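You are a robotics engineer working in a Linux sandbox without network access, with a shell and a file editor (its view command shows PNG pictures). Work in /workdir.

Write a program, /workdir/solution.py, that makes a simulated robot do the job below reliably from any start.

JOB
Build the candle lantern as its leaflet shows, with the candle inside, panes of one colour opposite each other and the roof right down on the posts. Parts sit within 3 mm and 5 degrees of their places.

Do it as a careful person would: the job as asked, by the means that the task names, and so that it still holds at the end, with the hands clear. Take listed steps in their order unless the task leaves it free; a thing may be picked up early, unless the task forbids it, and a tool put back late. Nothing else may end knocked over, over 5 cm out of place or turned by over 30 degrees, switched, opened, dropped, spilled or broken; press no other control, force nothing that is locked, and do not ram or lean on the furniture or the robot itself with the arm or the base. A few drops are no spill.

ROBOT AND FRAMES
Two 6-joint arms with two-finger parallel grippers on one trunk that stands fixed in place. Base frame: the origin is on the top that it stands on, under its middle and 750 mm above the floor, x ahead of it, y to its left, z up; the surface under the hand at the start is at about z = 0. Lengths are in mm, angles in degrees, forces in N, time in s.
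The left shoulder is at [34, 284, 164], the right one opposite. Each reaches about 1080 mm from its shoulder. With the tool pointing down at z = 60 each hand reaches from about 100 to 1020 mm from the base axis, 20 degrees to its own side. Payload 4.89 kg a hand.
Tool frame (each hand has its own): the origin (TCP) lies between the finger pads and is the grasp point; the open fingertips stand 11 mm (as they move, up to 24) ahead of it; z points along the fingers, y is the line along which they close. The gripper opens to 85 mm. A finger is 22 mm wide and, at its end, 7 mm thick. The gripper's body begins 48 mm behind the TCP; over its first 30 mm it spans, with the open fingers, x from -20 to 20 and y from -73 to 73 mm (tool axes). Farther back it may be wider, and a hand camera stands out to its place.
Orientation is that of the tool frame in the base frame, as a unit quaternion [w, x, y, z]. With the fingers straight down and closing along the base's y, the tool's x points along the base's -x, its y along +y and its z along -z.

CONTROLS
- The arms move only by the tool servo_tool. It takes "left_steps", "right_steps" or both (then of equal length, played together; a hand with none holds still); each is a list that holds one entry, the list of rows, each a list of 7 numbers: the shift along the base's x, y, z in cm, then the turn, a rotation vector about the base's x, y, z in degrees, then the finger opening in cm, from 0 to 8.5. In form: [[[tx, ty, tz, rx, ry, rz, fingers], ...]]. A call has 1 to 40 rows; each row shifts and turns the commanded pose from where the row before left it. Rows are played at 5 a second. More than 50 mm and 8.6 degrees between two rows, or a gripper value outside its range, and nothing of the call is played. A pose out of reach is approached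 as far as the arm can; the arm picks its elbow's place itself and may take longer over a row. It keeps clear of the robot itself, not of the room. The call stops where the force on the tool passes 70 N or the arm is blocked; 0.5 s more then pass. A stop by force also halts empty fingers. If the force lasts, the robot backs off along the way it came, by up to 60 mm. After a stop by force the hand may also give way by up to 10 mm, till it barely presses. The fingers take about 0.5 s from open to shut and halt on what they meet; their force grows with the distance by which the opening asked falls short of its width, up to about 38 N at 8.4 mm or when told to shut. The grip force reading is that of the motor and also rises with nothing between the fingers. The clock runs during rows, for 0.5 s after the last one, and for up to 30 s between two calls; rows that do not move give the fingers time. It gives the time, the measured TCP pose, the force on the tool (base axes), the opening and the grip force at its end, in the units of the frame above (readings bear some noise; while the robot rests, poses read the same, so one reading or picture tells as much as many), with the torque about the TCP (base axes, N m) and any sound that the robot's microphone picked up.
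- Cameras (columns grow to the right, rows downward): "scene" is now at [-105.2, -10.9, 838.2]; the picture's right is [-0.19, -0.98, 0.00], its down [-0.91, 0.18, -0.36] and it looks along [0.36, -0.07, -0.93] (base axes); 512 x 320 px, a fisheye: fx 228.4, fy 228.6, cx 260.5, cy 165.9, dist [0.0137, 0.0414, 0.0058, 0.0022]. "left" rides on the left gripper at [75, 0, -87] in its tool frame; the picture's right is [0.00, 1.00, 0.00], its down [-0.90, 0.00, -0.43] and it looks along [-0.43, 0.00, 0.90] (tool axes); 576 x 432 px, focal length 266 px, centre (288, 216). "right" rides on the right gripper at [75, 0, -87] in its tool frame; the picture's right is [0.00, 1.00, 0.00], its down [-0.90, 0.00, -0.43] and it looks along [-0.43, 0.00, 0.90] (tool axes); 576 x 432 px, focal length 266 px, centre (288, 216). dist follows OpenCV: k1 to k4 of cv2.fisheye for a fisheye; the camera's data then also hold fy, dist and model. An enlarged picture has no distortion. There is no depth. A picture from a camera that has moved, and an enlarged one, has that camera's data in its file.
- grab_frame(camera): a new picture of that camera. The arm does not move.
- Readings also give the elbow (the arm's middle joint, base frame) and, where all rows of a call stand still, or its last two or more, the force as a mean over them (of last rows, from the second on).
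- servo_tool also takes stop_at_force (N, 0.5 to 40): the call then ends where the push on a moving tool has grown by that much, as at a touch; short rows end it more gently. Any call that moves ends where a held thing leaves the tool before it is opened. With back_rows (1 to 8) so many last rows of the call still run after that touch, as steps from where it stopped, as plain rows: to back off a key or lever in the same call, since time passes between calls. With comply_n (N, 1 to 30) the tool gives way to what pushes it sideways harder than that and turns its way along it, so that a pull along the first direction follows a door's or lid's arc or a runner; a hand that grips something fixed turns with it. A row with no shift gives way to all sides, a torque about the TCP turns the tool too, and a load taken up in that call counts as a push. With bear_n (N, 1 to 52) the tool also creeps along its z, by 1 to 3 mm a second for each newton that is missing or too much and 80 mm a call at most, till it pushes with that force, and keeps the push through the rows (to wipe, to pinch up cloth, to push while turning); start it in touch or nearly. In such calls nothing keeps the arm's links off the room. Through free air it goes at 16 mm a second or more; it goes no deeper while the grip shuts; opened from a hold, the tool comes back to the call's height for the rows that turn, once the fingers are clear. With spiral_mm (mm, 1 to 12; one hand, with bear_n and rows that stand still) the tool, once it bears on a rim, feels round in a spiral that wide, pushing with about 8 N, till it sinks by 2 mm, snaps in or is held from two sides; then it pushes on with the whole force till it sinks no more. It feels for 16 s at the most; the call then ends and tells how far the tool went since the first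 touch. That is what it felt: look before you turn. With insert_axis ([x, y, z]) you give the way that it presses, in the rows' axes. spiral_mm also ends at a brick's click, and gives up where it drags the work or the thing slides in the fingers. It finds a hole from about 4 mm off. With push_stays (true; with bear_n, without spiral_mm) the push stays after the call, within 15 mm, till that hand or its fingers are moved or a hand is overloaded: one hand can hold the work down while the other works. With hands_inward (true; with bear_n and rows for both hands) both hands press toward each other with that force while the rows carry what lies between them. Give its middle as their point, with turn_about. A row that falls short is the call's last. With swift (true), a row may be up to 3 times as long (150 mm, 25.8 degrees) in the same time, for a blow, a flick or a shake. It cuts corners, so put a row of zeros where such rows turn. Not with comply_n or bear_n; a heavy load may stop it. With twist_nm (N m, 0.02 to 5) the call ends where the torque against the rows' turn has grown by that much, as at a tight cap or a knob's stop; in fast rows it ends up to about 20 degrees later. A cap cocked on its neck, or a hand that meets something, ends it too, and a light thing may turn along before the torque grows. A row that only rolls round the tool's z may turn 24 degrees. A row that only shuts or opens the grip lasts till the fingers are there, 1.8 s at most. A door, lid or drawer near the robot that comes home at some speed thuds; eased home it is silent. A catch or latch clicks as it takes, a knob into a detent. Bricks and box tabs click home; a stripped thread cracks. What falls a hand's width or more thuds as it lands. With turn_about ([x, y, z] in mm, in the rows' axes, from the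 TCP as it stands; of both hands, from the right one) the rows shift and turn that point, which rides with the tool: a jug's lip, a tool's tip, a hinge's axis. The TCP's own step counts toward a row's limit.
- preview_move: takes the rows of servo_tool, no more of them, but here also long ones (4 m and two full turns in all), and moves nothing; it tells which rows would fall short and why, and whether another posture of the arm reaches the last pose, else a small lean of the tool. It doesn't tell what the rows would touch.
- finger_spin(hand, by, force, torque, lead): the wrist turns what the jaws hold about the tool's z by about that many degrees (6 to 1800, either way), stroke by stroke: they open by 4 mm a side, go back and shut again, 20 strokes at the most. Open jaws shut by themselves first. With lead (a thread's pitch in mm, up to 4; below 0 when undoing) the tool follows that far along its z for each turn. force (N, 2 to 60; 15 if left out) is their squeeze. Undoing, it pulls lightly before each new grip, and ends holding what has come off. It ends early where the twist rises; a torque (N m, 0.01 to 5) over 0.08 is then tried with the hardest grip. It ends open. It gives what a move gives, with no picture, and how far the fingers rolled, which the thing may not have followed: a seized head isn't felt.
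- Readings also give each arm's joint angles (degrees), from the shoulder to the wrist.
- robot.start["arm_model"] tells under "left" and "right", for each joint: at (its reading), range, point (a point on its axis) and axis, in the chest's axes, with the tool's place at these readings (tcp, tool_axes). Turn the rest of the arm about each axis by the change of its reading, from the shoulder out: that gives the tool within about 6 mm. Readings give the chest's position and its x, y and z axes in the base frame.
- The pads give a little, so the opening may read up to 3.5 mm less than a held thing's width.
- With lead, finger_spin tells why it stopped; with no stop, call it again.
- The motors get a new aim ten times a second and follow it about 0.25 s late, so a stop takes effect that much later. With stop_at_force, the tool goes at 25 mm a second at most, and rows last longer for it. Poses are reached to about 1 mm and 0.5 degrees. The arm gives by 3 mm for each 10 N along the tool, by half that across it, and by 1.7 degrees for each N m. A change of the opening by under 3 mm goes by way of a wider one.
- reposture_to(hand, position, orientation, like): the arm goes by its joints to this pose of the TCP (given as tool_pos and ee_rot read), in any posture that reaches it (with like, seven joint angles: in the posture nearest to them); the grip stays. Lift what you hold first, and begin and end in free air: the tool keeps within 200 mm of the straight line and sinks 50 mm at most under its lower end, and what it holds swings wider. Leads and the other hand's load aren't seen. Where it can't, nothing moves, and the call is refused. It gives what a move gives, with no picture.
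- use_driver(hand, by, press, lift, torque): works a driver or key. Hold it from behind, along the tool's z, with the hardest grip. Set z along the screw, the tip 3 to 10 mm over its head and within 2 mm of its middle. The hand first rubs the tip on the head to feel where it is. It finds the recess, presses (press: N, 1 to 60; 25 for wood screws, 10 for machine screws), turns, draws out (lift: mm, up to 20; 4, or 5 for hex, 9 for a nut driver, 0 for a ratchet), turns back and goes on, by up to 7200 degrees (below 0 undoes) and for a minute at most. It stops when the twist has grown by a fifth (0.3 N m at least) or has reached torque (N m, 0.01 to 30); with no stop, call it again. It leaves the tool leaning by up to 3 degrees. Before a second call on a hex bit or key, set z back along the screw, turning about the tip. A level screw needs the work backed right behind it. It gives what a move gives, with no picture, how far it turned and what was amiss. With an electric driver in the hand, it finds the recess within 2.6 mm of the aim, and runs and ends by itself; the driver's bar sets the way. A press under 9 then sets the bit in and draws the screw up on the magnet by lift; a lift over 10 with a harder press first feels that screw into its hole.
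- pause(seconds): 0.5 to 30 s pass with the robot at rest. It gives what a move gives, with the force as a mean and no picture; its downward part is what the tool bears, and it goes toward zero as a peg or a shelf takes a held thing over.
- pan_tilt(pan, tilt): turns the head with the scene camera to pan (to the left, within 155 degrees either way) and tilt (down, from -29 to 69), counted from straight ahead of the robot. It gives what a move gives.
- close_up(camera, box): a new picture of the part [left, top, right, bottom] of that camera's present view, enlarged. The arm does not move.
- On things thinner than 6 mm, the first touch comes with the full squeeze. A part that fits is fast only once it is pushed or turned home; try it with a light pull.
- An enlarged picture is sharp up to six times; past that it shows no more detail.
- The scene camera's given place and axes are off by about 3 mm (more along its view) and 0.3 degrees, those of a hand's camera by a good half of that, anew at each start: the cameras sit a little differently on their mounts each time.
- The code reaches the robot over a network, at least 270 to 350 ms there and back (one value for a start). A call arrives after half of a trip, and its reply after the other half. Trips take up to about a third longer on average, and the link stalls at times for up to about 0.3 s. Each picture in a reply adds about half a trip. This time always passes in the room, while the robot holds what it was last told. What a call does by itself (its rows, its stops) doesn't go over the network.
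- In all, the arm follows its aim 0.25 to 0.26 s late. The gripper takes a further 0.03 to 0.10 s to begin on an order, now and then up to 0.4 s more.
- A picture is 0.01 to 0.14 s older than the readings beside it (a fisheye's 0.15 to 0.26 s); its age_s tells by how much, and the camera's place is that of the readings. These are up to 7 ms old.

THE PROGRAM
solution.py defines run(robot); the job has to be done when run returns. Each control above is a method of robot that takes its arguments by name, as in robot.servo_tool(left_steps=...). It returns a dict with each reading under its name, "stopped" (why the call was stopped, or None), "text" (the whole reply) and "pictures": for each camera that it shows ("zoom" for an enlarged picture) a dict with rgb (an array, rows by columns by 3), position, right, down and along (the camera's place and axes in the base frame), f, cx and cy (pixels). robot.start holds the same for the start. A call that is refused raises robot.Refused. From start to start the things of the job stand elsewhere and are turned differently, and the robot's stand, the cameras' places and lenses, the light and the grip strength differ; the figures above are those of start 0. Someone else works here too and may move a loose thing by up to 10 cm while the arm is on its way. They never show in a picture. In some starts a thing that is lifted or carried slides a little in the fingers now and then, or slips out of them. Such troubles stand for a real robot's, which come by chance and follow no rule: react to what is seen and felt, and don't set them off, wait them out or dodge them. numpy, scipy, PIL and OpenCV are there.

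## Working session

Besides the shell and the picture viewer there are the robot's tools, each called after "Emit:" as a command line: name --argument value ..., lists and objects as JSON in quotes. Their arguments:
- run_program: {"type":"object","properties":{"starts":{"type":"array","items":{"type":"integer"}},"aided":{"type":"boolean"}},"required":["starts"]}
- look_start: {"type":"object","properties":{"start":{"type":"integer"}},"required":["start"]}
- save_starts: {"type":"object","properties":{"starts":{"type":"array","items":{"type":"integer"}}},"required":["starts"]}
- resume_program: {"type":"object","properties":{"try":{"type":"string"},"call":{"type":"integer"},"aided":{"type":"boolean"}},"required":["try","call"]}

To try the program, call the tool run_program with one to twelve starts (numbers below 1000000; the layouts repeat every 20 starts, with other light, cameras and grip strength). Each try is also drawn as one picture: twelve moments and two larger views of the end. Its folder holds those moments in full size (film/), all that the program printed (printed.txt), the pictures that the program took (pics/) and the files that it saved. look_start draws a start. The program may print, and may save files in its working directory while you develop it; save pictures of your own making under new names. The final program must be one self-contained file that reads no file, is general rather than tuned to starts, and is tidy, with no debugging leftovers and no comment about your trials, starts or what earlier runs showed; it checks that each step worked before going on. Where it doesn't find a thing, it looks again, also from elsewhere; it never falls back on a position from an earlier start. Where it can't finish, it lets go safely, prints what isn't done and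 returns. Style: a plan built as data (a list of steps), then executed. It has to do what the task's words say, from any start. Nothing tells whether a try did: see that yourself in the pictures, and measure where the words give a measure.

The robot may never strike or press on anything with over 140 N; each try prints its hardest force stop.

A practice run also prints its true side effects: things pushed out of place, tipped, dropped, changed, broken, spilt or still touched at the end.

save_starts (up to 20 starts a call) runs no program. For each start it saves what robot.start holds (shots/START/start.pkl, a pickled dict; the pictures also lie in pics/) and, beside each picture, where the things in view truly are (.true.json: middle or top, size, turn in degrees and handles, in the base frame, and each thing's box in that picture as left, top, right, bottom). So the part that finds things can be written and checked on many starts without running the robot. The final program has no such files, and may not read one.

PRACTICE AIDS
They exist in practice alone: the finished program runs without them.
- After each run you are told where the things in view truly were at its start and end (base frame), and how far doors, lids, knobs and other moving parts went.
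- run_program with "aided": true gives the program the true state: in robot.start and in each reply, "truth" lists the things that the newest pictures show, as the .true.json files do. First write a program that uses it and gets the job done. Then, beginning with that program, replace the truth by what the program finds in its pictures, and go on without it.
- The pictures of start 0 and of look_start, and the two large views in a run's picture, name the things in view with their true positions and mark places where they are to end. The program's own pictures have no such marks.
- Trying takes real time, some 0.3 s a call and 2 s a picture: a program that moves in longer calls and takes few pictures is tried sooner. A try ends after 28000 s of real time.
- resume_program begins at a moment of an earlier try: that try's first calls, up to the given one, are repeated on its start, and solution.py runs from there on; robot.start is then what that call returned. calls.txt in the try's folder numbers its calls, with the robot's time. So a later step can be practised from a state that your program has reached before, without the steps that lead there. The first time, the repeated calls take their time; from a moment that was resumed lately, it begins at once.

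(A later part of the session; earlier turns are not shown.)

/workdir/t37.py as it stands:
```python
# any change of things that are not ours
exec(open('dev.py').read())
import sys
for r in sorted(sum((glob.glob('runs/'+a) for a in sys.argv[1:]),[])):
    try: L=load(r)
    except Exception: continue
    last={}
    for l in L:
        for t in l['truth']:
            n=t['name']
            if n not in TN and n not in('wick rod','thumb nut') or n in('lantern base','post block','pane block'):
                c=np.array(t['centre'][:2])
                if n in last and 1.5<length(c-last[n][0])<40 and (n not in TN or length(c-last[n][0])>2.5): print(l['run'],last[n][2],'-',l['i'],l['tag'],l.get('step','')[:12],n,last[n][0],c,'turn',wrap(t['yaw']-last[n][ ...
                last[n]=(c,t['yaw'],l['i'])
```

```bash
cd /workdir && python3 t28.py 026 2>&1 | cut -c1-220 | head -60; cat src/d_arm.py src/e_room.py
```

```text
start136 10 tr=0.82 te=1.0 cf=0.7 cm=0.6 ck=0.9 cz=3.9 roof=0.2 
start143 6 tr=0.84 te=1.3 cf=0.6 cm=0.9 ck=0.9 cz=1.8 
     #1.3 candle [-0.2  0.3  5.1] t0 fit[-0.   6.2] 0.5 used 6.2
     #5.1L post [-0.9 -0.5  7. ] t0 fit[0.  4.9] 1.0 used 4.9
     #5.2 post [-0.8 -0.2  2.2] t0 fit[-0.  -0.3] 1.0 used 0.3
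     #5.3 post [-1.7 -0.5  2.1] t0 fit[0.  0.1] 0.8 used 0.1
     #6.1L pane [ 0.7 -0.1 24.4] t0 fit[ 0.  25.8] 1.0 used 25.8
     [47 t=402] PRINT amber pane 1 between the posts: the pane slid in the fingers
     [47 t=404] PRINT amber pane 1 between the posts: the left arm stopped short: out of reach
     [47 t=406] PRINT amber pane 1 between the posts: the left arm stopped short: out of reach
     [47 t=407] PRINT amber pane 1 between the posts: the left arm stopped short: out of reach
     [47 t=408] PRINT amber pane 1 between the posts: the left arm stopped short: out of reach
     [47 t=409] PRINT amber pane 1 between the posts: the left arm stopped short: out of reach
     [47 t=409] PRINT Giving up, as it failed 6 times. Not done: amber pane 1 between the posts; amber pane 2 between the posts; blue pane 1 betw
     [47 t=410] PRINT Clearing the left hand: the left arm stopped short: out of reach
     [47 t=411] PRINT Clearing the left hand: the left arm stopped short: out of reach
start157 10 tr=0.67 te=1.5 cf=0.5 cm=0.8 ck=0.9 cz=8.6 roof=0.8 
start161 13 tr=0.78 te=1.0 cf=0.7 cm=0.8 ck=0.9 cz=3.8 roof=0.2 
     [46 t=422] PRINT amber pane 1 between the posts: no arm had room for it
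     [52 t=546] PRINT amber pane 1 between the posts: no arm had room for it
     [55 t=575] PRINT amber pane 1 between the posts: the left arm stopped short: out of reach
start176 10 tr=0.81 te=1.1 cf=0.8 cm=0.5 ck=0.9 cz=3.3 roof=0.4 
start181 11 tr=0.78 te=0.9 cf=0.7 cm=0.9 ck=0.8 cz=4.2 roof=1.0 
     [46 t=454] PRINT amber pane 1 between the posts: no arm had room for it
start183 10 tr=0.74 te=1.3 cf=0.6 cm=1.0 ck=0.8 cz=5.7 roof=0.5 
     #1.1L candle [ 0.7 -0.   0.5] t0 fit[0.  2.7] 0.5 used 2.7
     #1.2 candle [ 1.   0.5 -3.1] t0 fit[0.  0.2] 0.5 used 0.2
     #1.3 candle [ 0.4  0.2 -2.5] t0 fit[0.  0.2] 0.5 used 0.2
     [21 t=183]  JAM post [ 0.5  0.8 18.6] [0.2 0.4 0.8]
start188 10 tr=0.67 te=1.2 cf=0.5 cm=1.4 ck=0.8 cz=6.0 roof=0.2 
     #6.2 pane [0.8 0.1 3.1] t0 fit[0.  2.9] 0.8 used 2.9
     #6.3 pane [0.2 0.1 0. ] t0 fit[ 0.  -0.2] 0.9 used 0.2
start190 10 tr=0.79 te=1.5 cf=0.7 cm=0.9 ck=0.7 cz=3.5 roof=0.4 
     #6.2 pane [-0.1  0.2  3.9] t1 fit[0.  3.8] 1.0 used 3.8
     #6.3 pane [0.1 0.5 0.1] t0 fit[-0.   0.3] 1.0 used 0.3
     #8.2 pane [-0.2 -0.1  4.9] t0 fit[-0.   5.3] 1.0 used 5.3
     #8.3 pane [-0.1 -0.1 -0.3] t0 fit[ 0.  -0.1] 1.0 used 0.1
start191 10 tr=0.8 te=1.1 cf=0.7 cm=0.9 ck=0.8 cz=2.5 roof=0.5 
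start196 10 tr=0.79 te=0.9 cf=0.6 cm=0.7 ck=0.9 cz=3.6 roof=0.2 
start197 10 tr=0.74 te=1.1 cf=0.7 cm=1.5 ck=0.8 cz=7.0 roof=0.9 
     #6.2 pane [-0.7  0.  -0.9] t0 fit[ 0.  -0.6] 0.4 used 0.0

# ---------------------------------------------------------------- the arms

UPPER_ARM, FOREARM, WRIST_OFFSET, WRIST_LINK, HAND_LENGTH = 425, 392, 134, 100, 242
# Balls along each link (count, radius): column, shoulder, upper arm, elbow, forearm, three wrist links.
LINKS = [(3, 66), (3, 60), (8, 50), (4, 60), (10, 42), (4, 42), (4, 42), (5, 42)]
LINK_OF_BALL = np.repeat(np.arange(len(LINKS)), [count for count, _ in LINKS])
SHOULDER, UPPER, FORE, WRIST, HAND = 1, 2, 4, 6, 8


def hand_balls(opening):
    """Rows of x, y, z and radius in the tool's axes: fingers, body and camera."""
    half, tip = opening / 2, fingertip(opening)
    finger = [(x, half + 4 + k, tip - 5 - 14 * k, 5 + k) for k in range(3) for x in (-6, 6)]
    finger += [(0, half + 18, tip - 48, 13), (0, half / 2 + 40, -55, 15), (0, 48, -76, 19), (0, 18, -72, 24)]
    mirrored = [(x, -y, z, radius) for x, y, z, radius in finger]
    return np.array(finger + mirrored + [(80, 0, -98, 30), (48, 0, -108, 24)], float)


class Arm:
    """One arm: its readings, where its links are for a pose of the tool, and its moves."""

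    def __init__(self, robot, name):
        self.robot, self.name = robot, name
        self.side = 1 if name == "left" else -1
        self.foot = np.add(robot.start["chest position"], robot.start["arm_model"][name]["point"][0])
        self.read(robot.start)
        self.aim, self.opening = self.pose, WIDE_OPEN
        self.mount, self.calibrated = CAMERA_MOUNT, False

    def read(self, reply):
        w, *xyz = reply[f"{self.name}_ee_rot"]
        self.pose = Pose(reply[f"{self.name}_tool_pos"], Rotation.from_quat([*xyz, w]).as_matrix())
        self.force = np.array(reply.get(f"{self.name}_mean force", reply[f"{self.name}_force"]))
        self.width = reply[f"{self.name}_grip_width"]

    def bearing(self, wrist):
        """Heading (radians) and reach of the arm with its wrist at this offset from the foot."""
        reach = np.sqrt(np.maximum(wrist[..., 0] ** 2 + wrist[..., 1] ** 2 - WRIST_OFFSET ** 2, 1))
        return np.arctan2(wrist[..., 1], wrist[..., 0]) + self.side * np.arctan2(WRIST_OFFSET, reach), reach

    def balls(self, poses, carried):
        """Centres (pose, ball, 3), radii and links of balls that cover the arm, and which poses it can take."""
        p, R = np.array([pose.p for pose in poses]), np.array([pose.R for pose in poses])
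        along = R[:, :, 2]
        wrist = p - HAND_LENGTH * along - self.foot
        heading, reach = self.bearing(wrist)
        ahead = np.stack([np.cos(heading), np.sin(heading), 0 * heading], -1)
        inward = -self.side * np.cross(Z, ahead)
        link = unit(np.cross(along, np.cross(Z, ahead)))
        end = wrist - WRIST_LINK * link - WRIST_OFFSET * inward
        span = length(end)
        pitch = np.arctan2(end[:, 2], (end * ahead).sum(-1)) + np.arccos(
            np.clip((UPPER_ARM ** 2 + span ** 2 - FOREARM ** 2) / (2 * UPPER_ARM * span), -1, 1))
        elbow = UPPER_ARM * (np.cos(pitch)[:, None] * ahead + np.sin(pitch)[:, None] * Z)
        possible = ((reach > 50) & (span > 130) & (span < 800) & (np.abs(heading) < 2.8)
                    & ((R[:, :, 0] * link).sum(-1) < 0.96) & (np.abs((along * inward).sum(-1)) < 0.9))
        ends = [(0 * end - 100 * Z, 0 * end + 15 * Z), (60 * inward, 150 * inward),
                (138 * inward + elbow * 0.14, 138 * inward + elbow), (elbow + 147 * inward, elbow + 15 * inward),
                (elbow + 7 * inward, end + 7 * inward), (end + 7 * inward, end + WRIST_OFFSET * inward),
                (wrist - 115 * link, wrist + 10 * link), (wrist - 15 * along, wrist + 135 * along)]
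        links = [self.foot + np.linspace(a, b, count, axis=1) for (a, b), (count, _) in zip(ends, LINKS)]
        centres = np.concatenate(links + [p[:, None] + carried[:, :3] @ R.transpose(0, 2, 1)], 1)
        radii = np.append([LINKS[k][1] for k in LINK_OF_BALL], carried[:, 3])
        return centres, radii, np.append(LINK_OF_BALL, [HAND] * len(carried)), possible

    def stance(self, pose):
        """Heading, reach, height, and the hand's yaw (from the heading), lean and roll."""
        heading, reach = self.bearing(pose(-HAND_LENGTH * Z) - self.foot)
        yaw, lean, roll = hand_angles(pose)
        return np.array([np.degrees(heading), reach, pose.p[2], wrap(yaw - np.degrees(heading)), lean, roll])

    def pose_in(self, stance):
        heading, reach, height, yaw, lean, roll = stance
        wrist = upright(*self.foot, heading)([reach, -self.side * WRIST_OFFSET, 0])
        pose = hand_pose(wrist, heading + yaw, lean, roll)
        return Pose(pose(HAND_LENGTH * Z), pose.R).at_height(height)

    def path(self, start, way, step=40.0, swing=7.5):
        """Poses through the way: straight over short stretches, else swinging round the foot."""
        poses = []
        for goal in way:
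            first, last = self.stance(start), self.stance(goal)
            straight = length((goal.p - start.p)[:2]) < 80

            def between(share):
                pose = self.pose_in(first + share * (last - first))
                return Pose(start.p + share * (goal.p - start.p), pose.R) if straight else pose

            samples = [between(share) for share in np.linspace(0, 1, 7)]
            need = max(max(length(b.p - a.p) / step, angle_between(a, b) / swing)
                       for a, b in zip(samples, samples[1:]))
            count = max(1, int(np.ceil(6 * need)))
            poses += [between(k / count) for k in range(1, count)] + [goal]
            start = goal
        return poses

    def rows(self, poses):
        return [[float(value) for value in (*(b.p - a.p) / 10, *turn_vector(b.R @ a.R.T), self.opening / 10)]
                for a, b in zip([self.aim] + poses, poses)]

    def move(self, *way, step=40.0, rest=0, touch=None):
        """Goes the way. With touch (N) it tells whether it got through; any other stop is trouble."""
        poses = self.path(self.aim, way, step)
        poses += [poses[-1] if poses else self.aim] * rest
        options = {"stop_at_force": touch} if touch else {}
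        for first in range(0, len(poses), 40):
            stretch = poses[first:first + 40]
            reply = self.robot.servo_tool(**{f"{self.name}_steps": [self.rows(stretch)]}, **options)
            self.read(reply)
            if touch and "as much as was asked" in (reply["stopped"] or ""):
                played = self.path(self.aim, stretch, 0.5)
                self.aim = min(played, key=lambda pose: length(pose.p - self.pose.p))
                return False
            self.aim = stretch[-1]
            if reply["stopped"] or length(self.pose.p - self.aim.p) > 15:
                self.aim = self.pose
                raise Trouble(f"the {self.name} arm stopped short: {reply['stopped'] or 'out of reach'}")
        return True

    def settle(self, goal, step=40.0):
        """Goes to the goal and makes up for what the readings still lack."""
        self.move(goal, step=step, rest=3)
        for _ in range(2):
            if (length((self.pose([0 * Z, 90 * Z]) - goal([0 * Z, 90 * Z])) / [0.6, 0.6, 1.2]) < 1).all():
                break
            self.aim = self.pose
            self.move(goal, rest=2)

    def set_fingers(self, opening):
        self.opening = opening
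        self.move(rest=3)


# ---------------------------------------------------------------- room to move

CLUTTER_HEIGHT = 140        # whatever else is on the table may be this high, and twice that well beyond the kit
HALF_REACH = 540            # so much room is taken to be ahead of the robot
TRUNK = [Thing(Kind("trunk", (150, 60, 110), 180, [box("robot", 150, 60, 0, 110)]), upright(3, 0)),
         Thing(Kind("mast", (90, 40, 900), 180, [box("robot", 90, 40, 0, 300)]), upright(-65, 0))]
# Places for an idle arm: heading towards the other arm, reach, height.
RESTS = [(0, 400, 400), (-12, 400, 400), (-35, 400, 400), (0, 380, 620), (20, 380, 620), (40, 380, 620),
         (55, 330, 660)]
# Where the robot itself is in the way of a straight lift, the lift leans to one of these sides.
SLANTS = [turn(Z * angle) @ X * 60 for angle in range(0, 360, 45)]


def least_gap(centres, radii, other_centres, other_radii):
    gaps = length(centres[:, :, None] - other_centres[:, None]) - radii[:, None] - other_radii
    return gaps.min((1, 2))


@dataclass(eq=False)
class Leg:
    """Poses of one arm that lie close together, as above a part and at it."""
    arm: Arm
    poses: list
    carried: np.ndarray
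    cost: float = 0
    floor: float = CLUTTER_HEIGHT
    part: Thing = None
    note: object = None
    lift: tuple = None          # its start, its height and the balls of the loaded hand


class Room:
    """What is known to be free, and ways through it."""

    def __init__(self, robot):
        self.robot = robot
        self.arms = left, right = [Arm(robot, "left"), Arm(robot, "right")]
        self.base, block, rack = Thing(BASE), Thing(BLOCK), Thing(RACK)
        self.kit = [self.base, block, rack, Thing(CANDLE), Thing(ROOF)]
        self.kit += [Thing(POST, seat, block) for seat in BLOCK_SOCKETS] + [Thing(PANE, seat, rack) for seat in RACK_SLOTS]
        centres, radii = zip(*(arm.balls([arm.pose], hand_balls(arm.opening))[:2] for arm in self.arms))
        centres, radii = np.hstack(centres)[0], np.hstack(radii)
        self.front = max(HALF_REACH, (centres[:, 0] + radii).max())
        self.sides = [min(right.foot[1] - 120, (centres[:, 1] - radii).min() - 10),
                      max(left.foot[1] + 120, (centres[:, 1] + radii).max() + 10)]

    @property
    def things(self):
        return [thing for thing in self.kit if thing.found]

    def held(self, arm):
        return next((thing for thing in self.kit if thing.on is arm), None)

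    def free_seats(self, kind):
        """Pairs of a holder and an empty seat in it for this kind of part."""
        return [(holder, seat) for holder in self.things for seat in SEATS.get((holder.kind, kind), [])
                if all(length(thing.pose.p - holder.pose(seat.p)) > 1 for thing in self.things)]

    def nearest_foot(self, thing):
        """The level vector to the thing from the nearer of the arms' feet."""
        return min(((thing.pose.p - arm.foot) * [1, 1, 0] for arm in self.arms), key=length)

    def other(self, arm):
        return self.arms[arm is self.arms[0]]

    @staticmethod
    def rests(arm):
        return [arm.aim] + [arm.pose_in([-arm.side * heading, reach, z, 0, 0, 0]) for heading, reach, z in RESTS]

    def carried(self, arm):
        """Balls of the hand as it is now, with what it holds."""
        held = self.held(arm)
        return self.hand_with(held.kind, held.place) if held else hand_balls(arm.opening)

    @staticmethod
    def hand_with(kind, place):
        balls = kind.balls()
        return np.vstack([hand_balls(kind.width), np.column_stack([place(balls[:, :3]), balls[:, 3]])])

    def gaps(self, arm, poses, carried, floor=CLUTTER_HEIGHT, ignore=None):
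        """For each pose the spare room (mm) to the surroundings, and that to the arm itself."""
        centres, radii, link, possible = arm.balls(poses, carried)
        far = max([thing.pose.p[0] for thing in self.things if not thing.on], default=0)
        x, y, z = np.moveaxis(centres, -1, 0)
        ground = np.select([link <= UPPER, link <= WRIST], [-100, CLUTTER_HEIGHT], floor)
        gaps = [max(self.front, far + 150) - x, y - self.sides[0] - 8, self.sides[1] - y - 8,
                z - ground - CLUTTER_HEIGHT * np.clip((x - far - 120) / 100, 0, 1)]
        gaps += [part.distance(centres) - 8 for part in TRUNK]
        gaps += [thing.distance(centres) - np.where((link > SHOULDER) & (radii > 20), 8, 1)
                 for thing in self.things if thing is not ignore and not isinstance(thing.on, Arm)]
        own = [least_gap(centres[:, near], radii[near], centres[:, far], radii[far]) - spare for near, far, spare
               in ((link <= UPPER, link >= WRIST, 10), (link == FORE, link == HAND, 0))]
        return np.where(possible, [(np.min(gaps, 0) - radii).min(1), np.min(own, 0)], -100)

    def gaps_between(self, arm, poses, carried, other_pose):
        other = self.other(arm)
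        return least_gap(*arm.balls(poses, carried)[:2], *other.balls([other_pose], self.carried(other))[:2]) - 5

    def route(self, arm, start, goal, carried, other_pose, ignore=None):
        """A clear way from start to goal, or None. Ways that keep well off the robot come first."""
        def gaps(poses):
            outer, own = self.gaps(arm, poses, carried, ignore=ignore)
            return np.array([outer, np.minimum(own, self.gaps_between(arm, poses, carried, other_pose))])

        ends = gaps([start, goal])
        if ends[:, 1].min() < 0:
            return None
        needed = np.minimum(ends.min(1) - 1, [0, 30])
        first, last = arm.stance(start), arm.stance(goal)
        top = max(first[2], last[2])
        ways = itertools.chain(
            [[]], ([start.at_height(z), goal.at_height(z)] for z in (top, top + 60)),
            ([arm.pose_in([at[0], reach, max(top, 280) + rise, *(first[3:] + last[3:]) / 2]) for at in stops]
             for rise in (0, 150) for reach in (450, 380, 520) for stops in ([(first + last) / 2], [first, last])),
            ([rest] for rest in self.rests(arm)[1:4]))
        tight = None
        for way in ways:
            spare = gaps(arm.path(start, way + [goal])).min(1)
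            if (spare >= needed).all():
                return way + [goal]
            if tight is None and (spare >= np.minimum(needed, 0)).all():
                tight = way + [goal]
        return tight

    def way_up(self, arm, start, height, carried, other_pose, ignore=None):
        """The upper end of a clear straight way between the start and that height, or None."""
        def spare(slant):
            poses = arm.path(start, [start.at_height(height).shifted(slant)], 20)
            outer, own = self.gaps(arm, poses, carried, 0, ignore).min(1)
            return min(own, self.gaps_between(arm, poses, carried, other_pose).min(), outer if slant.any() else own)

        slant = 0 * X if spare(0 * X) >= 0 else max(SLANTS, key=spare)
        return start.at_height(height).shifted(slant) if spare(slant) >= 0 else None

    def above(self, arm, pose, *heights):
        """A pose to go up to from this one, or down from: at the first of the heights that has a clear way."""
        heights = np.maximum(heights, pose.p[2])
        tops = (self.way_up(arm, pose, height, self.carried(arm), self.other(arm).aim) for height in heights)
        return next(filter(None, tops), pose.at_height(heights[-1]))

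    def go_if_clear(self, arm, goal):
        way = self.route(arm, arm.aim, goal, self.carried(arm), self.other(arm).aim)
        return way is not None and arm.move(*way, rest=3)

    def travel(self, arm, goal):
        if not self.go_if_clear(arm, goal):
            raise Trouble(f"no clear way for the {arm.name} arm")

    def spread(self, heading, reach, z, lean):
        """Takes both arms to this stance, as far as there is a clear way."""
        goals = {arm: arm.pose_in([-arm.side * heading, reach, z, 0, lean, 0]) for arm in self.arms}
        for arm in self.arms * 2:
            if arm.aim is not goals[arm]:
                self.go_if_clear(arm, goals[arm])

    def clearing(self, arm, rest):
        """The way by which this arm steps aside, if it has to, and then the other's way to its rest; or None."""
        other = self.other(arm)
        if rest is other.aim:
            return [], []
        for aside in self.rests(arm):
            second = self.route(other, other.aim, rest, self.carried(other), aside)
            first = [] if aside is arm.aim else second and self.route(arm, arm.aim, aside, self.carried(arm), other.aim)
            if second and first is not None:
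                return first, second
        return None

    def accepts(self, leg, first, second):
        """Whether there is a way to the leg after this clearing, and the robot itself finds it in reach."""
        arm, other = leg.arm, self.other(leg.arm)
        aside, rest = (first or [arm.aim])[-1], (second or [other.aim])[-1]
        third = self.route(arm, aside, leg.poses[0], hand_balls(0), rest)
        if third is None:
            return False
        first, second = arm.path(arm.aim, first, 300, 60), other.path(other.aim, second, 300, 60)
        third = arm.path(aside, third + leg.poses[1:], 150, 45)
        rows = {f"{arm.name}_steps": [arm.rows(first + [aside] * len(second) + third)],
                f"{other.name}_steps": [other.rows([other.aim] * len(first) + second + [rest] * len(third))]}
        try:
            return "every row is in reach" in self.robot.preview_move(**rows)["text"]
        except self.robot.Refused:
            return False

    def joins(self, legs, rest):
        """Whether the loaded hand has a clear way up from each leg and over to the next."""
        legs = [leg for leg in legs if leg.lift]
        tops = [self.way_up(leg.arm, *leg.lift, rest, leg.part) for leg in legs]
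        return all(tops) and all(self.route(leg.arm, start, goal, leg.lift[-1], rest, leg.part)
                                 for leg, start, goal in zip(legs, tops, tops[1:]))

    def choose(self, options):
        """Of these tuples of legs the cheapest that has room, and the clearing for it; or None."""
        rests = {self.other(arm): [pose for pose in self.rests(arm) if pose is arm.aim
                                   or self.gaps(arm, [pose], self.carried(arm))[0, 0] >= 0] for arm in self.arms}

        @cache
        def prices(leg):
            """What it costs to be short of room, for each rest of the other arm."""
            outer, own = self.gaps(leg.arm, leg.poses, leg.carried, leg.floor, leg.part).min(1)
            found = np.full(len(rests[leg.arm]), np.inf)
            for k, rest in enumerate(rests[leg.arm] if min(outer, own) >= 0 else []):
                spare = min(own, self.gaps_between(leg.arm, leg.poses, leg.carried, rest).min())
                if spare >= 0:
                    found[k] = max(0, 40 - spare) + max(0, 4 - outer) + 1.5 * k
            return found

        clearing = cache(self.clearing)
        accepted = cache(lambda leg, rest: clearing(leg.arm, rest) and self.accepts(leg, *clearing(leg.arm, rest)))
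        queue = [(sum(leg.cost for leg in legs), index, -1) for index, legs in enumerate(options)]
        heapq.heapify(queue)
        while queue:
            cost, index, k = heapq.heappop(queue)
            legs = options[index]
            arm = legs[0].arm
            if k < 0:
                if all(np.isfinite(prices(leg)).any() for leg in legs):
                    for k, price in enumerate(sum(prices(leg) for leg in legs)):
                        if np.isfinite(price):
                            heapq.heappush(queue, (cost + price, index, k))
            elif all(accepted(leg, rests[arm][k]) for leg in legs) and self.joins(legs, rests[arm][k]):
                return legs, *clearing(arm, rests[arm][k])
        return None

    def arrange(self, options):
        """Chooses among the tuples of legs and gets the other arm out of the way. Gives the legs, or None."""
        choice = self.choose(options)
        if options and not choice:
            self.spread(*RESTS[0], 0)
            choice = self.choose(options)
        if not choice:
            return None
        legs, *ways = choice
        for arm, way in zip((legs[0].arm, self.other(legs[0].arm)), ways):
            if way:
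                arm.move(*way, rest=3)
        return legs
```

```bash
cd /workdir && tail -60 runs/026_start143/notes.txt | cut -c1-250; cat dbg.py
```

```text
[18 t=153]  confirm block 0.8 0.1
[19 t=157]  slideL post lean 0 true [ 0.4  0.3 -0.4] tilt 0 fit [-0.  -0.3] 1.0 used 0.0 w 17.8
[20 t=163]  slide post lean 0 true [ 0.7 -0.   0. ] tilt 0 fit [-0.   0.1] 1.0 used 0.0 w 17.8
[20 t=163]  track put base [1.0, 1.0] 48 moved 0.1 err [-0.8 -0.1  0. ] yaw -0.6 tilt 0
[21 t=172]  slide post lean 0 true [1.1 0.2 0.3] tilt 0 fit [0. 0.] 1.0 used 0.0 w 17.8
[21 t=172]  track put base [0.98, 0.98] 54 moved 0.9 err [-0.8  0.7  0. ] yaw -0.5 tilt 0
[21 t=186]  insert post [-0.5  0.7  0.2] [ 0.1 -1.5  0.8]
[22 t=192]  track check base [0.99, 0.99] 179 moved 0.3 err [-0.9  0.5  0. ] yaw -0.4 tilt 0
[22 t=192]  check post 1.0 [ 0.1 -0.2  0.3] err [ 0.   0.  -0.5] yaw -0.4 tilt 0
[22 t=192] TAKE post left [288.5 174.1] [ 5. -0.  0.] h 100.0
[23 t=197]  track take block [0.95, 0.95] 489 moved 0.2 err [1.1 0.2 0. ] yaw -0.0 tilt 0
[24 t=204]  confirm block 1.0 0.2
[25 t=209]  confirm block 0.8 0.7
[26 t=213]  slideL post lean 0 true [0.2 0.2 0. ] tilt 1 fit [-0.  -0.5] 1.0 used 0.0 w 18.0
[27 t=219]  slide post lean 0 true [-0.1  0.4 -0.4] tilt 0 fit [-0.  -0.3] 1.0 used 0.0 w 18.0
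[27 t=219]  track put base [0.91, 0.91] 90 moved 0.7 err [-1.1 -0.2  0. ] yaw -0.6 tilt 0
[28 t=230]  slide post lean 0 true [ 0.5 -0.4 -0.5] tilt 0 fit [ 0.  -0.2] 1.0 used 0.0 w 18.0
[28 t=230]  track put base [0.98, 0.98] 119 moved 1.0 err [-1.   0.8  0. ] yaw -0.5 tilt 0
[28 t=244]  insert post [ 0.4 -0.2 -0.4] [ 1.3 -0.8 -0.4]
[29 t=251]  track check base [0.88, 0.88] 217 moved 1.0 err [-0.6 -0.1  0. ] yaw -0.5 tilt 0
[29 t=251]  check post 0.9 [ 1.5 -1.1 -1.6] err [-0.  -0.2 -0.5] yaw -0.5 tilt 0
[29 t=251] TAKE post left [343.4 238.8] [ 5. -0.  0.] h 100.0
[30 t=256]  track take block [0.84, 0.83] 429 moved 1.1 err [0.1 0.4 0. ] yaw -0.2 tilt 0
[31 t=262]  confirm block 0.8 0.3
[32 t=268]  confirm block 0.9 0.5
[33 t=273]  slideL post lean 0 true [-0.3  0.   0.3] tilt 0 fit [-0.  -0.7] 1.0 used 0.0 w 17.9
[34 t=278]  slide post lean 0 true [ 0.2 -0.  -0.2] tilt 0 fit [-0.  -0.8] 1.0 used 0.0 w 17.9
[34 t=278]  track put base [0.99, 0.99] 135 moved 0.5 err [-1.1 -0.3  0. ] yaw -0.4 tilt 0
[35 t=289]  slide post lean 0 true [-0.8 -0.3 -0. ] tilt 1 fit [-0.  -0.7] 1.0 used 0.0 w 17.9
[35 t=289]  track put base [0.94, 0.94] 256 moved 0.3 err [-0.9 -0.   0. ] yaw -0.3 tilt 0
[35 t=303]  insert post [ 0.9 -0.3  0. ] [-0.3  0.   0.9]
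[36 t=310]  track check base [0.91, 0.91] 287 moved 0.4 err [-0.8  0.4  0. ] yaw -0.5 tilt 0
[36 t=310]  check post 1.0 [ 0.9  0.1 -0.3] err [-0.4  0.1 -0.5] yaw -0.5 tilt 0
[36 t=310] TAKE post left [347.5 179. ] [ 5. -0.  0.] h 100.0
[37 t=315]  track take block [0.92, 0.92] 372 moved 0.3 err [-0.2  0.5  0. ] yaw -0.2 tilt 0
[38 t=322]  confirm block 0.9 0.2
[39 t=330]  confirm block 0.9 0.2
[40 t=334]  slideL post lean 0 true [-0.9 -0.5  7. ] tilt 0 fit [0.  4.9] 1.0 used 4.9 w 17.9
[41 t=340]  slide post lean 0 true [-0.8 -0.2  2.2] tilt 0 fit [-0.  -0.3] 1.0 used 0.3 w 17.9
[41 t=340]  track put base [0.99, 0.99] 141 moved 0.6 err [-0.4 -0.1  0. ] yaw -0.3 tilt 0
[42 t=351]  slide post lean 0 true [-1.7 -0.5  2.1] tilt 0 fit [0.  0.1] 0.8 used 0.1 w 17.9
[42 t=351]  track put base [0.96, 0.96] 218 moved 0.3 err [-0.6 -0.   0. ] yaw 0.0 tilt 0
[42 t=364]  insert post [-0.6  0.3  2.1] [0.5 1.1 0.6]
[43 t=370]  track check base [0.93, 0.93] 339 moved 0.3 err [-0.9  0.   0. ] yaw -0.4 tilt 0
[43 t=370]  check post 1.0 [-0.   0.2  0.5] err [-0.4  0.4 -0.5] yaw -0.4 tilt 0
[43 t=370] TAKE pane left [ 170.5 -258.1] [-69.  -0.   0.] h 84.0
[44 t=375]  track take  rack [0.69, 0.9] 279 moved 4.0 err [-0.  -0.2 -0. ] yaw 0.1 tilt 0
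[45 t=383]  confirm  rack 0.8 0.8
[46 t=391]  confirm  rack 0.9 0.9
[47 t=396]  slideL pane lean 0 true [ 0.7 -0.1 24.4] tilt 0 fit [ 0.  25.8] 1.0 used 25.8 w 2.9
[47 t=402] PRINT amber pane 1 between the posts: the pane slid in the fingers
[47 t=404] PRINT amber pane 1 between the posts: the left arm stopped short: out of reach
[47 t=406] PRINT amber pane 1 between the posts: the left arm stopped short: out of reach
[47 t=407] PRINT amber pane 1 between the posts: the left arm stopped short: out of reach
[47 t=408] PRINT amber pane 1 between the posts: the left arm stopped short: out of reach
[47 t=409] PRINT amber pane 1 between the posts: the left arm stopped short: out of reach
[47 t=409] PRINT Giving up, as it failed 6 times. Not done: amber pane 1 between the posts; amber pane 2 between the posts; blue pane 1 between the posts; blue pane 2 between the posts; roof down on the posts
[47 t=410] PRINT Clearing the left hand: the left arm stopped short: out of reach
[47 t=411] PRINT Clearing the left hand: the left arm stopped short: out of reach
[47 t=413] cpu 39.3


# ======== debug layer ========
import pickle, time, traceback
LOG=[]; NOTES=[]; CTX={'tag':'','room':None,'step':''}
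TN={'lantern base':BASE,'post block':BLOCK,'pane block':RACK,'lantern candle':CANDLE,'lantern roof':ROOF,'lantern post':POST,'lantern pane':PANE}
def note(*a):
    s=' '.join(str(np.round(x,1)) if isinstance(x,(np.ndarray,float)) else str(x) for x in a)
    NOTES.append(f"[{len(LOG)-1} t={CTX.get('t',0):.0f}] "+s)
class Spy:
    def __init__(s,r): s.r=r; s.start=r.start; s.Refused=r.Refused
    def __getattr__(s,n):
        f=getattr(s.r,n)
        def call(**k):
            rep=f(**k); CTX['t']=rep.get('t',CTX.get('t',0))
            if n in('grab_frame','close_up'):
                room=CTX['room']; pic=list(rep['pictures'].values())[0]
                h={a.name:a for a in room.arms}.get(k['camera'])
                d={q:v for q,v in pic.items() if q!='rgb'}; d['png']=cv2.imencode('.png',pic['rgb'])[1]
                things=[(t.kind.name,t.colour,t.pose.p,t.pose.R,'arm' if isinstance(t.on,Arm) else t.on and t.on.kind.name) for t in room.things]
                LOG.append(dict(tag=CTX['tag'],step=CTX['step'],hand=h and h.name,tool=h and (h.pose.p,h.pose.R),width=h and h.width,pic=d,truth=rep.get('truth',[]),things=things,
                    arms=[(a.pose.p,a.pose.R) for a in room.arms],mount=h and (h.mount.p,h.mount.R),keys=list(rep)[:40] if len(LOG)<4 else None))
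            elif n=='servo_tool' and rep['stopped'] and 'as much as was asked' not in rep['stopped']: note('STOPPED',rep['stopped'][:150])
            elif n=='preview_move' and 'every row is in reach' not in rep['text']: note('REFUSED',len(k['left_steps'][0]),rep['text'][:260].replace('\n',' '))
            return rep
        return call
def true_of(t):
    c=[u for u in LOG[-1]['truth'] if TN.get(u['name']) is t.kind] if LOG else []
    return min(c,key=lambda u:length(u['centre']-t.middle)) if c else None
def err(t,R=np.eye(3)):
    u=true_of(t)
    return 'unseen' if u is None else f"{np.round((t.middle-u['centre'])@R,1)} yaw {wrap(t.pose.yaw-u['yaw'],t.kind.symmetry)*(t.kind is not CANDLE):.1f} tilt {u['tilt']}"
def wrap_method(cls,name,before=None,after=None,static=False):
    f=getattr(cls,name)
    def g(*a,**k):
        old=CTX['tag']
        if before: before(*a,**k)
        try: r=f(*a,**k)
        finally: CTX['tag']=old
        if after: after(r,*a,**k)
        return r
    setattr(cls,name,staticmethod(g) if static else g)
def tag(s):
    def b(*a,**k): CTX['tag']=s
    return b
_fit=fit; FITS=[]
def fit(*a,**k):
    r=_fit(*a,**k); FITS.append(r); del FITS[:-7]; return r
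wrap_method(Eyes,'survey',tag('survey'),lambda r,s,*a:note('survey',np.array(s.room.sides),[(t.kind.name[-4:],np.round(t.pose.p[:2]).tolist(),round(t.pose.yaw)) for t in s.room.things if not t.on],[t.colour[:1] for t in s.room.kit if t.kind is PANE]))
wrap_method(Eyes,'calibrate',tag('cal'),lambda r,s,arm:note('cal',arm.name,(CAMERA_MOUNT.inverse()*arm.mount).p,[round(float(f.support),2) for f in FITS[-4:]],err(s.room.base)))
_track=Eyes.track
def track(s,view,t):
    p=t.place
    try: _track(s,view,t)
    finally: note(' track',CTX['tag'],t.kind.name[-5:],[round(float(f.support),2) for f in FITS[-2:]],len(FITS[-1].edges.points) if FITS[-1].edges else 0,'moved',float(length(t.place.p-p.p)),'err',err(t,turn(Z*hand_angles(view.tool)[0])))
Eyes.track=track
_confirm=Eyes.confirm
def confirm(s,view,t):
    try: _confirm(s,view,t)
    finally: note(' confirm',t.kind.name[-5:],round(float(FITS[-1].support),2),float(length(FITS[-1].pose.p-t.pose.p)))
Eyes.confirm=confirm
def _wrapslide(name):
    f0=getattr(Eyes,name)
    def slide(s,view,t):
        u=true_of(t); R=view.tool.R; e0=u and (u['centre']-t.middle)@R; p=t.pose.p; f0(s,view,t)
        F=FITS[-7:] if name=='follow_slide' else FITS[-1:]
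        f=next(o for o in F if o.contrast>=.65*max(q.contrast for q in F))
        note(' slide'+'L'*(CTX['tag']=='lift'),t.kind.name,'lean',round(hand_angles(view.tool)[1]),'true',e0,'tilt',u and u['tilt'],'fit',((f.pose.p-p)@R)[::2],round(float(f.support),2),'used',float(length(t.pose.p-p)),'w',t.on.width)
    setattr(Eyes,name,slide)
_wrapslide('follow_slide'); _wrapslide('follow_shift')
def b_take(s,arm,part,place,hold):
    CTX['tag']='take'; note('TAKE',part.kind.name,arm.name,part.pose.p[:2],np.round(hand_angles(Thing(part.kind,place,part.on).pose*hold)),'h',hold.p[2])
wrap_method(Builder,'take',b_take)
wrap_method(Builder,'put',tag('put'))
wrap_method(Builder,'lift',tag('lift'))
wrap_method(Builder,'check',tag('check'),lambda r,s,arm,part:note(' check',part.kind.name,round(float(FITS[-1].support),2),FITS[-1].pose.p-part.pose.p,'err',err(part)))
wrap_method(Builder,'insert',None,lambda r,arm,part,goal,depth:note(' insert' if r<min(.7*depth,25) else ' JAM',part.kind.name,(arm.pose.p-goal.p)@turn(Z*hand_angles(goal)[0]),arm.force),static=True)
def b_step(s,step): CTX['step']=step.text
wrap_method(Builder,'carry_out',b_step)
_init=Room.__init__
def init(s,robot): _init(s,robot); CTX['room']=s
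Room.__init__=init
_print=print
def print(*a): note('PRINT',*a); _print(*a)
_run=run
def run(robot):
    try: _run(Spy(robot))
    except Exception: note(traceback.format_exc()); _print(traceback.format_exc()[-600:])
    finally:
        note('cpu',time.process_time())
        pickle.dump(LOG,open('log.pkl','wb')); open('notes.txt','w').write('\n'.join(NOTES)+'\n')
```

```bash
cd /workdir && tail -22 runs/026_start143/calls.txt | cut -c1-420; echo; grep -n "out of reach" -B8 runs/026_start161/notes.txt | cut -c1-250 | tail -24; ls runs/026_start143 runs/026_start143/film
```

```text
216 383.6 s close_up
217 386.7 s servo_tool
218 388.3 s servo_tool
219 389.8 s servo_tool
220 391.2 s servo_tool
221 391.5 s close_up
222 393.6 s servo_tool
223 395.5 s servo_tool
224 395.8 s close_up
225 397.6 s servo_tool
226 399.2 s servo_tool
227 400.9 s servo_tool
228 402.5 s servo_tool
229 404.5 s servo_tool
230 405.6 s servo_tool
231 406.8 s servo_tool
232 407.9 s servo_tool
233 409.0 s servo_tool
234 410.1 s servo_tool
235 411.2 s servo_tool
236 412.3 s servo_tool
237 413.4 s servo_tool

210-[50 t=522]  track take  rack [0.86, 0.86] 276 moved 2.2 err [ 0.4  0.3 -0. ] yaw -0.1 tilt 0
211-[51 t=530]  confirm  rack 0.9 0.6
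212-[52 t=536]  confirm  rack 0.9 0.3
213-[52 t=546] PRINT amber pane 1 between the posts: no arm had room for it
214-[55 t=556] survey [-644.  736.] [('base', [223.0, -156.0], 69), ('lock', [384.0, 122.0], 81), ('rack', [282.0, -349.0], 113), ('roof', [244.0, 39.0], 6)] ['a', 'b', 'b', 'a']
215-[55 t=556] REFUSED 11 left hand would fall short: row 10, 11 (row 10: the arm would meet the other arm; short by 8.0 mm and 0.0 degrees; another posture of the arm reaches the last pose)
216-[55 t=556] REFUSED 11 left hand would fall short: row 10, 11 (row 10: the arm would meet the other arm; short by 28.0 mm and 0.0 degrees; another posture of the arm reaches the last pose)
217-[55 t=571] TAKE pane left [ 215.8 -376.4] [-67.  -0.   0.] h 84.0
218:[55 t=575] PRINT amber pane 1 between the posts: the left arm stopped short: out of reach
runs/026_start143:
calls.txt
film
film.png
log.pkl
notes.txt
pics
printed.txt
solution.py

runs/026_start143/film:
00_0s.png
01_32s.png
02_51s.png
03_79s.png
04_98s.png
05_125s.png
06_149s.png
07_191s.png
08_226s.png
09_285s.png
10_337s.png
11_414s.png
```

View /workdir/runs/026_start143/film.png

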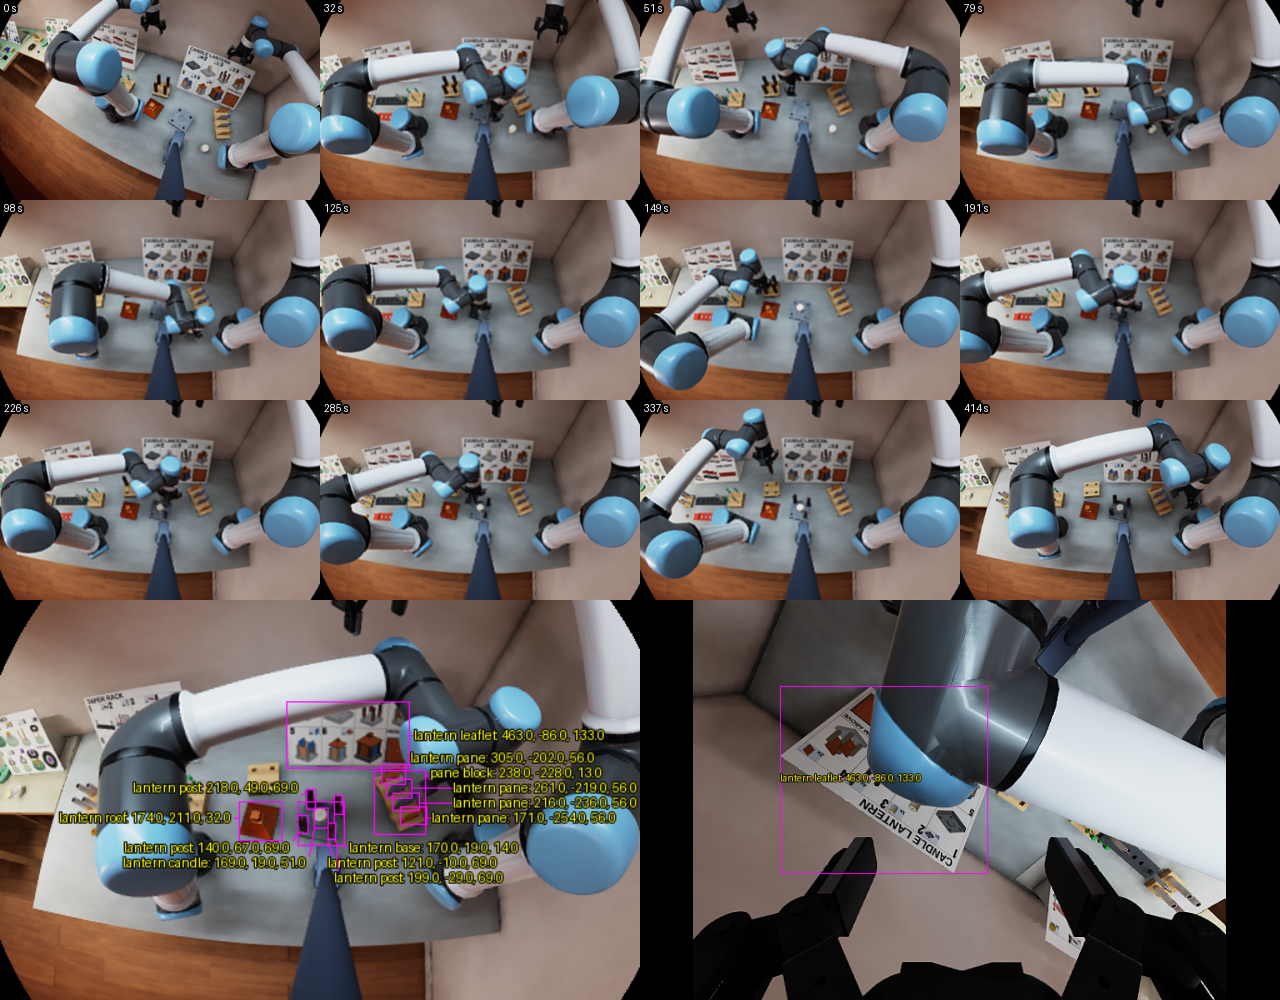

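```bash
cd /workdir && sed -n '190,232p' runs/026_start161/notes.txt | cut -c1-230; for d in runs/026_*; do echo $d $(grep -c REFUSED $d/notes.txt) $(grep -c preview $d/calls.txt) $(tail -1 $d/notes.txt); done; python3 t37.py '026_*' 2>&1 | tail -20
```

```text
[49 t=484] REFUSED 12 left hand would fall short: row 11, 12 (row 11: the arm would meet the other arm; short by 35.0 mm and 0.0 degrees; no clear posture reaches the last pose from here; it does with the tool turned by [-10.0, 23
[49 t=484] REFUSED 12 left hand would fall short: row 11, 12 (row 11: the arm would meet the other arm; short by 11.0 mm and 0.0 degrees; no clear posture reaches the last pose from here; it does with the tool turned by [-11.0, 27
[49 t=484] REFUSED 8 right hand would fall short: row 6, 7, 8 (row 6: the arm would meet the robot's body; short by 13.0 mm and 0.0 degrees; no clear posture reaches the last pose from here; it does with the tool turned by [-27.0,
[49 t=484] REFUSED 10 left hand would fall short: row 9, 10 (row 9: the arm would meet the other arm; short by 39.0 mm and 0.0 degrees; no clear posture reaches the last pose from here; it does with the tool turned by [-11.0, 25.0
[49 t=484] REFUSED 9 right hand would fall short: row 7, 8, 9 (row 7: the arm would meet the robot's body; short by 10.0 mm and 0.0 degrees; no clear posture reaches the last pose from here; it does with the tool turned by [-27.0,
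[49 t=484] REFUSED 12 left hand would fall short: row 11, 12 (row 11: the arm would meet the other arm; short by 25.0 mm and 0.0 degrees; no clear posture reaches the last pose from here; it does with the tool turned by [-11.0, 25
[49 t=484] REFUSED 6 right hand would fall short: row 4, 5, 6 (row 4: the arm would meet the robot's body; short by 13.0 mm and 0.0 degrees; no clear posture reaches the last pose from here; it does with the tool turned by [-10.0,
[49 t=484] REFUSED 9 right hand would fall short: row 7, 8, 9 (row 7: the arm would meet the robot's body; short by 15.0 mm and 0.0 degrees; no clear posture reaches the last pose from here; it does with the tool turned by [-27.0,
[49 t=484] REFUSED 12 left hand would fall short: row 11, 12 (row 11: the arm would meet the other arm; short by 15.0 mm and 0.0 degrees; no clear posture reaches the last pose from here; it does with the tool turned by [-11.0, 25
[49 t=484] REFUSED 7 right hand would fall short: row 5, 6, 7 (row 5: the arm would meet the robot's body; short by 13.0 mm and 0.0 degrees; no clear posture reaches the last pose from here; it does with the tool turned by [-10.0,
[49 t=484] REFUSED 10 left hand would fall short: row 8, 9, 10 (row 8: the arm would meet the other arm; short by 6.0 mm and 0.0 degrees; no clear posture reaches the last pose from here; it does with the tool turned by [-10.0, 23
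[49 t=484] REFUSED 7 right hand would fall short: row 5, 6, 7 (row 5: the arm would meet the robot's body; short by 13.0 mm and 0.0 degrees; no clear posture reaches the last pose from here; it does with the tool turned by [-10.0,
[49 t=484] REFUSED 12 left hand would fall short: row 11, 12 (row 11: the arm would meet the other arm; short by 32.0 mm and 0.0 degrees; no clear posture reaches the last pose from here; it does with the tool turned by [-10.0, 23
[49 t=484] REFUSED 7 right hand would fall short: row 5, 6, 7 (row 5: the arm would meet the robot's body; short by 12.0 mm and 0.0 degrees; no clear posture reaches the last pose from here; it does with the tool turned by [-10.0,
[49 t=484] REFUSED 12 left hand would fall short: row 11, 12 (row 11: the arm would meet the other arm; short by 20.0 mm and 0.0 degrees; no clear posture reaches the last pose from here; it does with the tool turned by [-10.0, 23
[49 t=484] REFUSED 7 right hand would fall short: row 5, 6, 7 (row 5: the arm would meet the robot's body; short by 10.0 mm and 0.0 degrees; no clear posture reaches the last pose from here; it does with the tool turned by [-10.0,
[49 t=484] REFUSED 7 right hand would fall short: row 5, 6, 7 (row 5: the arm would meet the robot's body; short by 12.0 mm and 0.0 degrees; no clear posture reaches the last pose from here; it does with the tool turned by [-10.0,
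[49 t=484] REFUSED 8 right hand would fall short: row 6, 7, 8 (row 6: the arm would meet the robot's body; short by 13.0 mm and 0.0 degrees; no clear posture reaches the last pose from here; it does with the tool turned by [-10.0,
[49 t=484] REFUSED 8 right hand would fall short: row 6, 7, 8 (row 6: the arm would meet the robot's body; short by 10.0 mm and 0.0 degrees; no clear posture reaches the last pose from here; it does with the tool turned by [-10.0,
[49 t=484] TAKE pane right [ 334. -325.] [-67.  -0.   0.] h 84.0
[50 t=522]  track take  rack [0.86, 0.86] 276 moved 2.2 err [ 0.4  0.3 -0. ] yaw -0.1 tilt 0
[51 t=530]  confirm  rack 0.9 0.6
[52 t=536]  confirm  rack 0.9 0.3
[52 t=546] PRINT amber pane 1 between the posts: no arm had room for it
[55 t=556] survey [-644.  736.] [('base', [223.0, -156.0], 69), ('lock', [384.0, 122.0], 81), ('rack', [282.0, -349.0], 113), ('roof', [244.0, 39.0], 6)] ['a', 'b', 'b', 'a']
[55 t=556] REFUSED 11 left hand would fall short: row 10, 11 (row 10: the arm would meet the other arm; short by 8.0 mm and 0.0 degrees; another posture of the arm reaches the last pose)
[55 t=556] REFUSED 11 left hand would fall short: row 10, 11 (row 10: the arm would meet the other arm; short by 28.0 mm and 0.0 degrees; another posture of the arm reaches the last pose)
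[55 t=571] TAKE pane left [ 215.8 -376.4] [-67.  -0.   0.] h 84.0
[55 t=575] PRINT amber pane 1 between the posts: the left arm stopped short: out of reach
[58 t=585] survey [-644.  736.] [('base', [224.0, -156.0], 69), ('lock', [384.0, 121.0], 81), ('rack', [282.0, -349.0], 113), ('roof', [244.0, 38.0], 6)] ['a', 'b', 'b', 'a']
[58 t=598] TAKE pane left [ 215.7 -377.3] [-67.  -0.   0.] h 84.0
[59 t=605]  track take  rack [0.9, 0.89] 277 moved 1.3 err [ 0.4  0.5 -0. ] yaw -0.1 tilt 0
[60 t=613]  confirm  rack 0.9 0.0
[61 t=622]  confirm  rack 0.8 0.5
[62 t=626]  slideL pane lean 0 true [-0.1 -0.1 -0.5] tilt 0 fit [-0.   0.7] 1.0 used 0.0 w 2.9
[63 t=632]  slide pane lean 0 true [ 0.1 -0.2 -0.3] tilt 0 fit [0.  0.1] 1.0 used 0.0 w 2.9
[63 t=632]  track put base [0.86, 0.85] 203 moved 0.5 err [0.  0.1 0. ] yaw -0.2 tilt 0
[64 t=638]  slide pane lean 0 true [ 0.3 -0.2  0. ] tilt 0 fit [0.  0.2] 1.0 used 0.0 w 2.9
[64 t=638]  track put base [0.88, 0.88] 196 moved 0.1 err [-0.   0.1  0. ] yaw -0.2 tilt 0
[64 t=655]  insert pane [ 1.2  0.2 -0. ] [-0.5  0.5  1.3]
[65 t=662]  track check base [0.86, 0.86] 342 moved 0.1 err [0.  0.1 0. ] yaw -0.2 tilt 0
[65 t=662]  check pane 1.0 [1.2 0.8 0.7] err [-0.3  0.4  0. ] yaw -0.2 tilt 0
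[65 t=669] TAKE pane right [ 347.  -321.2] [-67.  -0.   0.] h 84.0
runs/026_start136 0 26 [81 t=716] cpu 67.9
runs/026_start143 0 18 [47 t=413] cpu 39.3
runs/026_start157 0 26 [78 t=708] cpu 55.4
runs/026_start161 141 171 [93 t=919] cpu 118.9
runs/026_start176 0 26 [81 t=684] cpu 65.3
runs/026_start181 62 89 [84 t=798] cpu 73.0
runs/026_start183 0 26 [79 t=732] cpu 58.7
runs/026_start188 0 26 [78 t=668] cpu 58.4
runs/026_start190 0 26 [78 t=698] cpu 60.4
runs/026_start191 0 26 [78 t=671] cpu 56.8
runs/026_start196 0 26 [81 t=726] cpu 65.0
runs/026_start197 0 26 [81 t=686] cpu 66.8
026_start161 46 - 50 take amber pane 1 pane block [ 258. -354.] [ 265. -353.] turn 0.0
026_start161 52 - 59 take amber pane 1 pane block [ 265. -353.] [ 280. -349.] turn 0.0
026_start181 46 - 50 take amber pane 1 pane block [ 258. -355.] [ 293. -343.] turn 0.0
```

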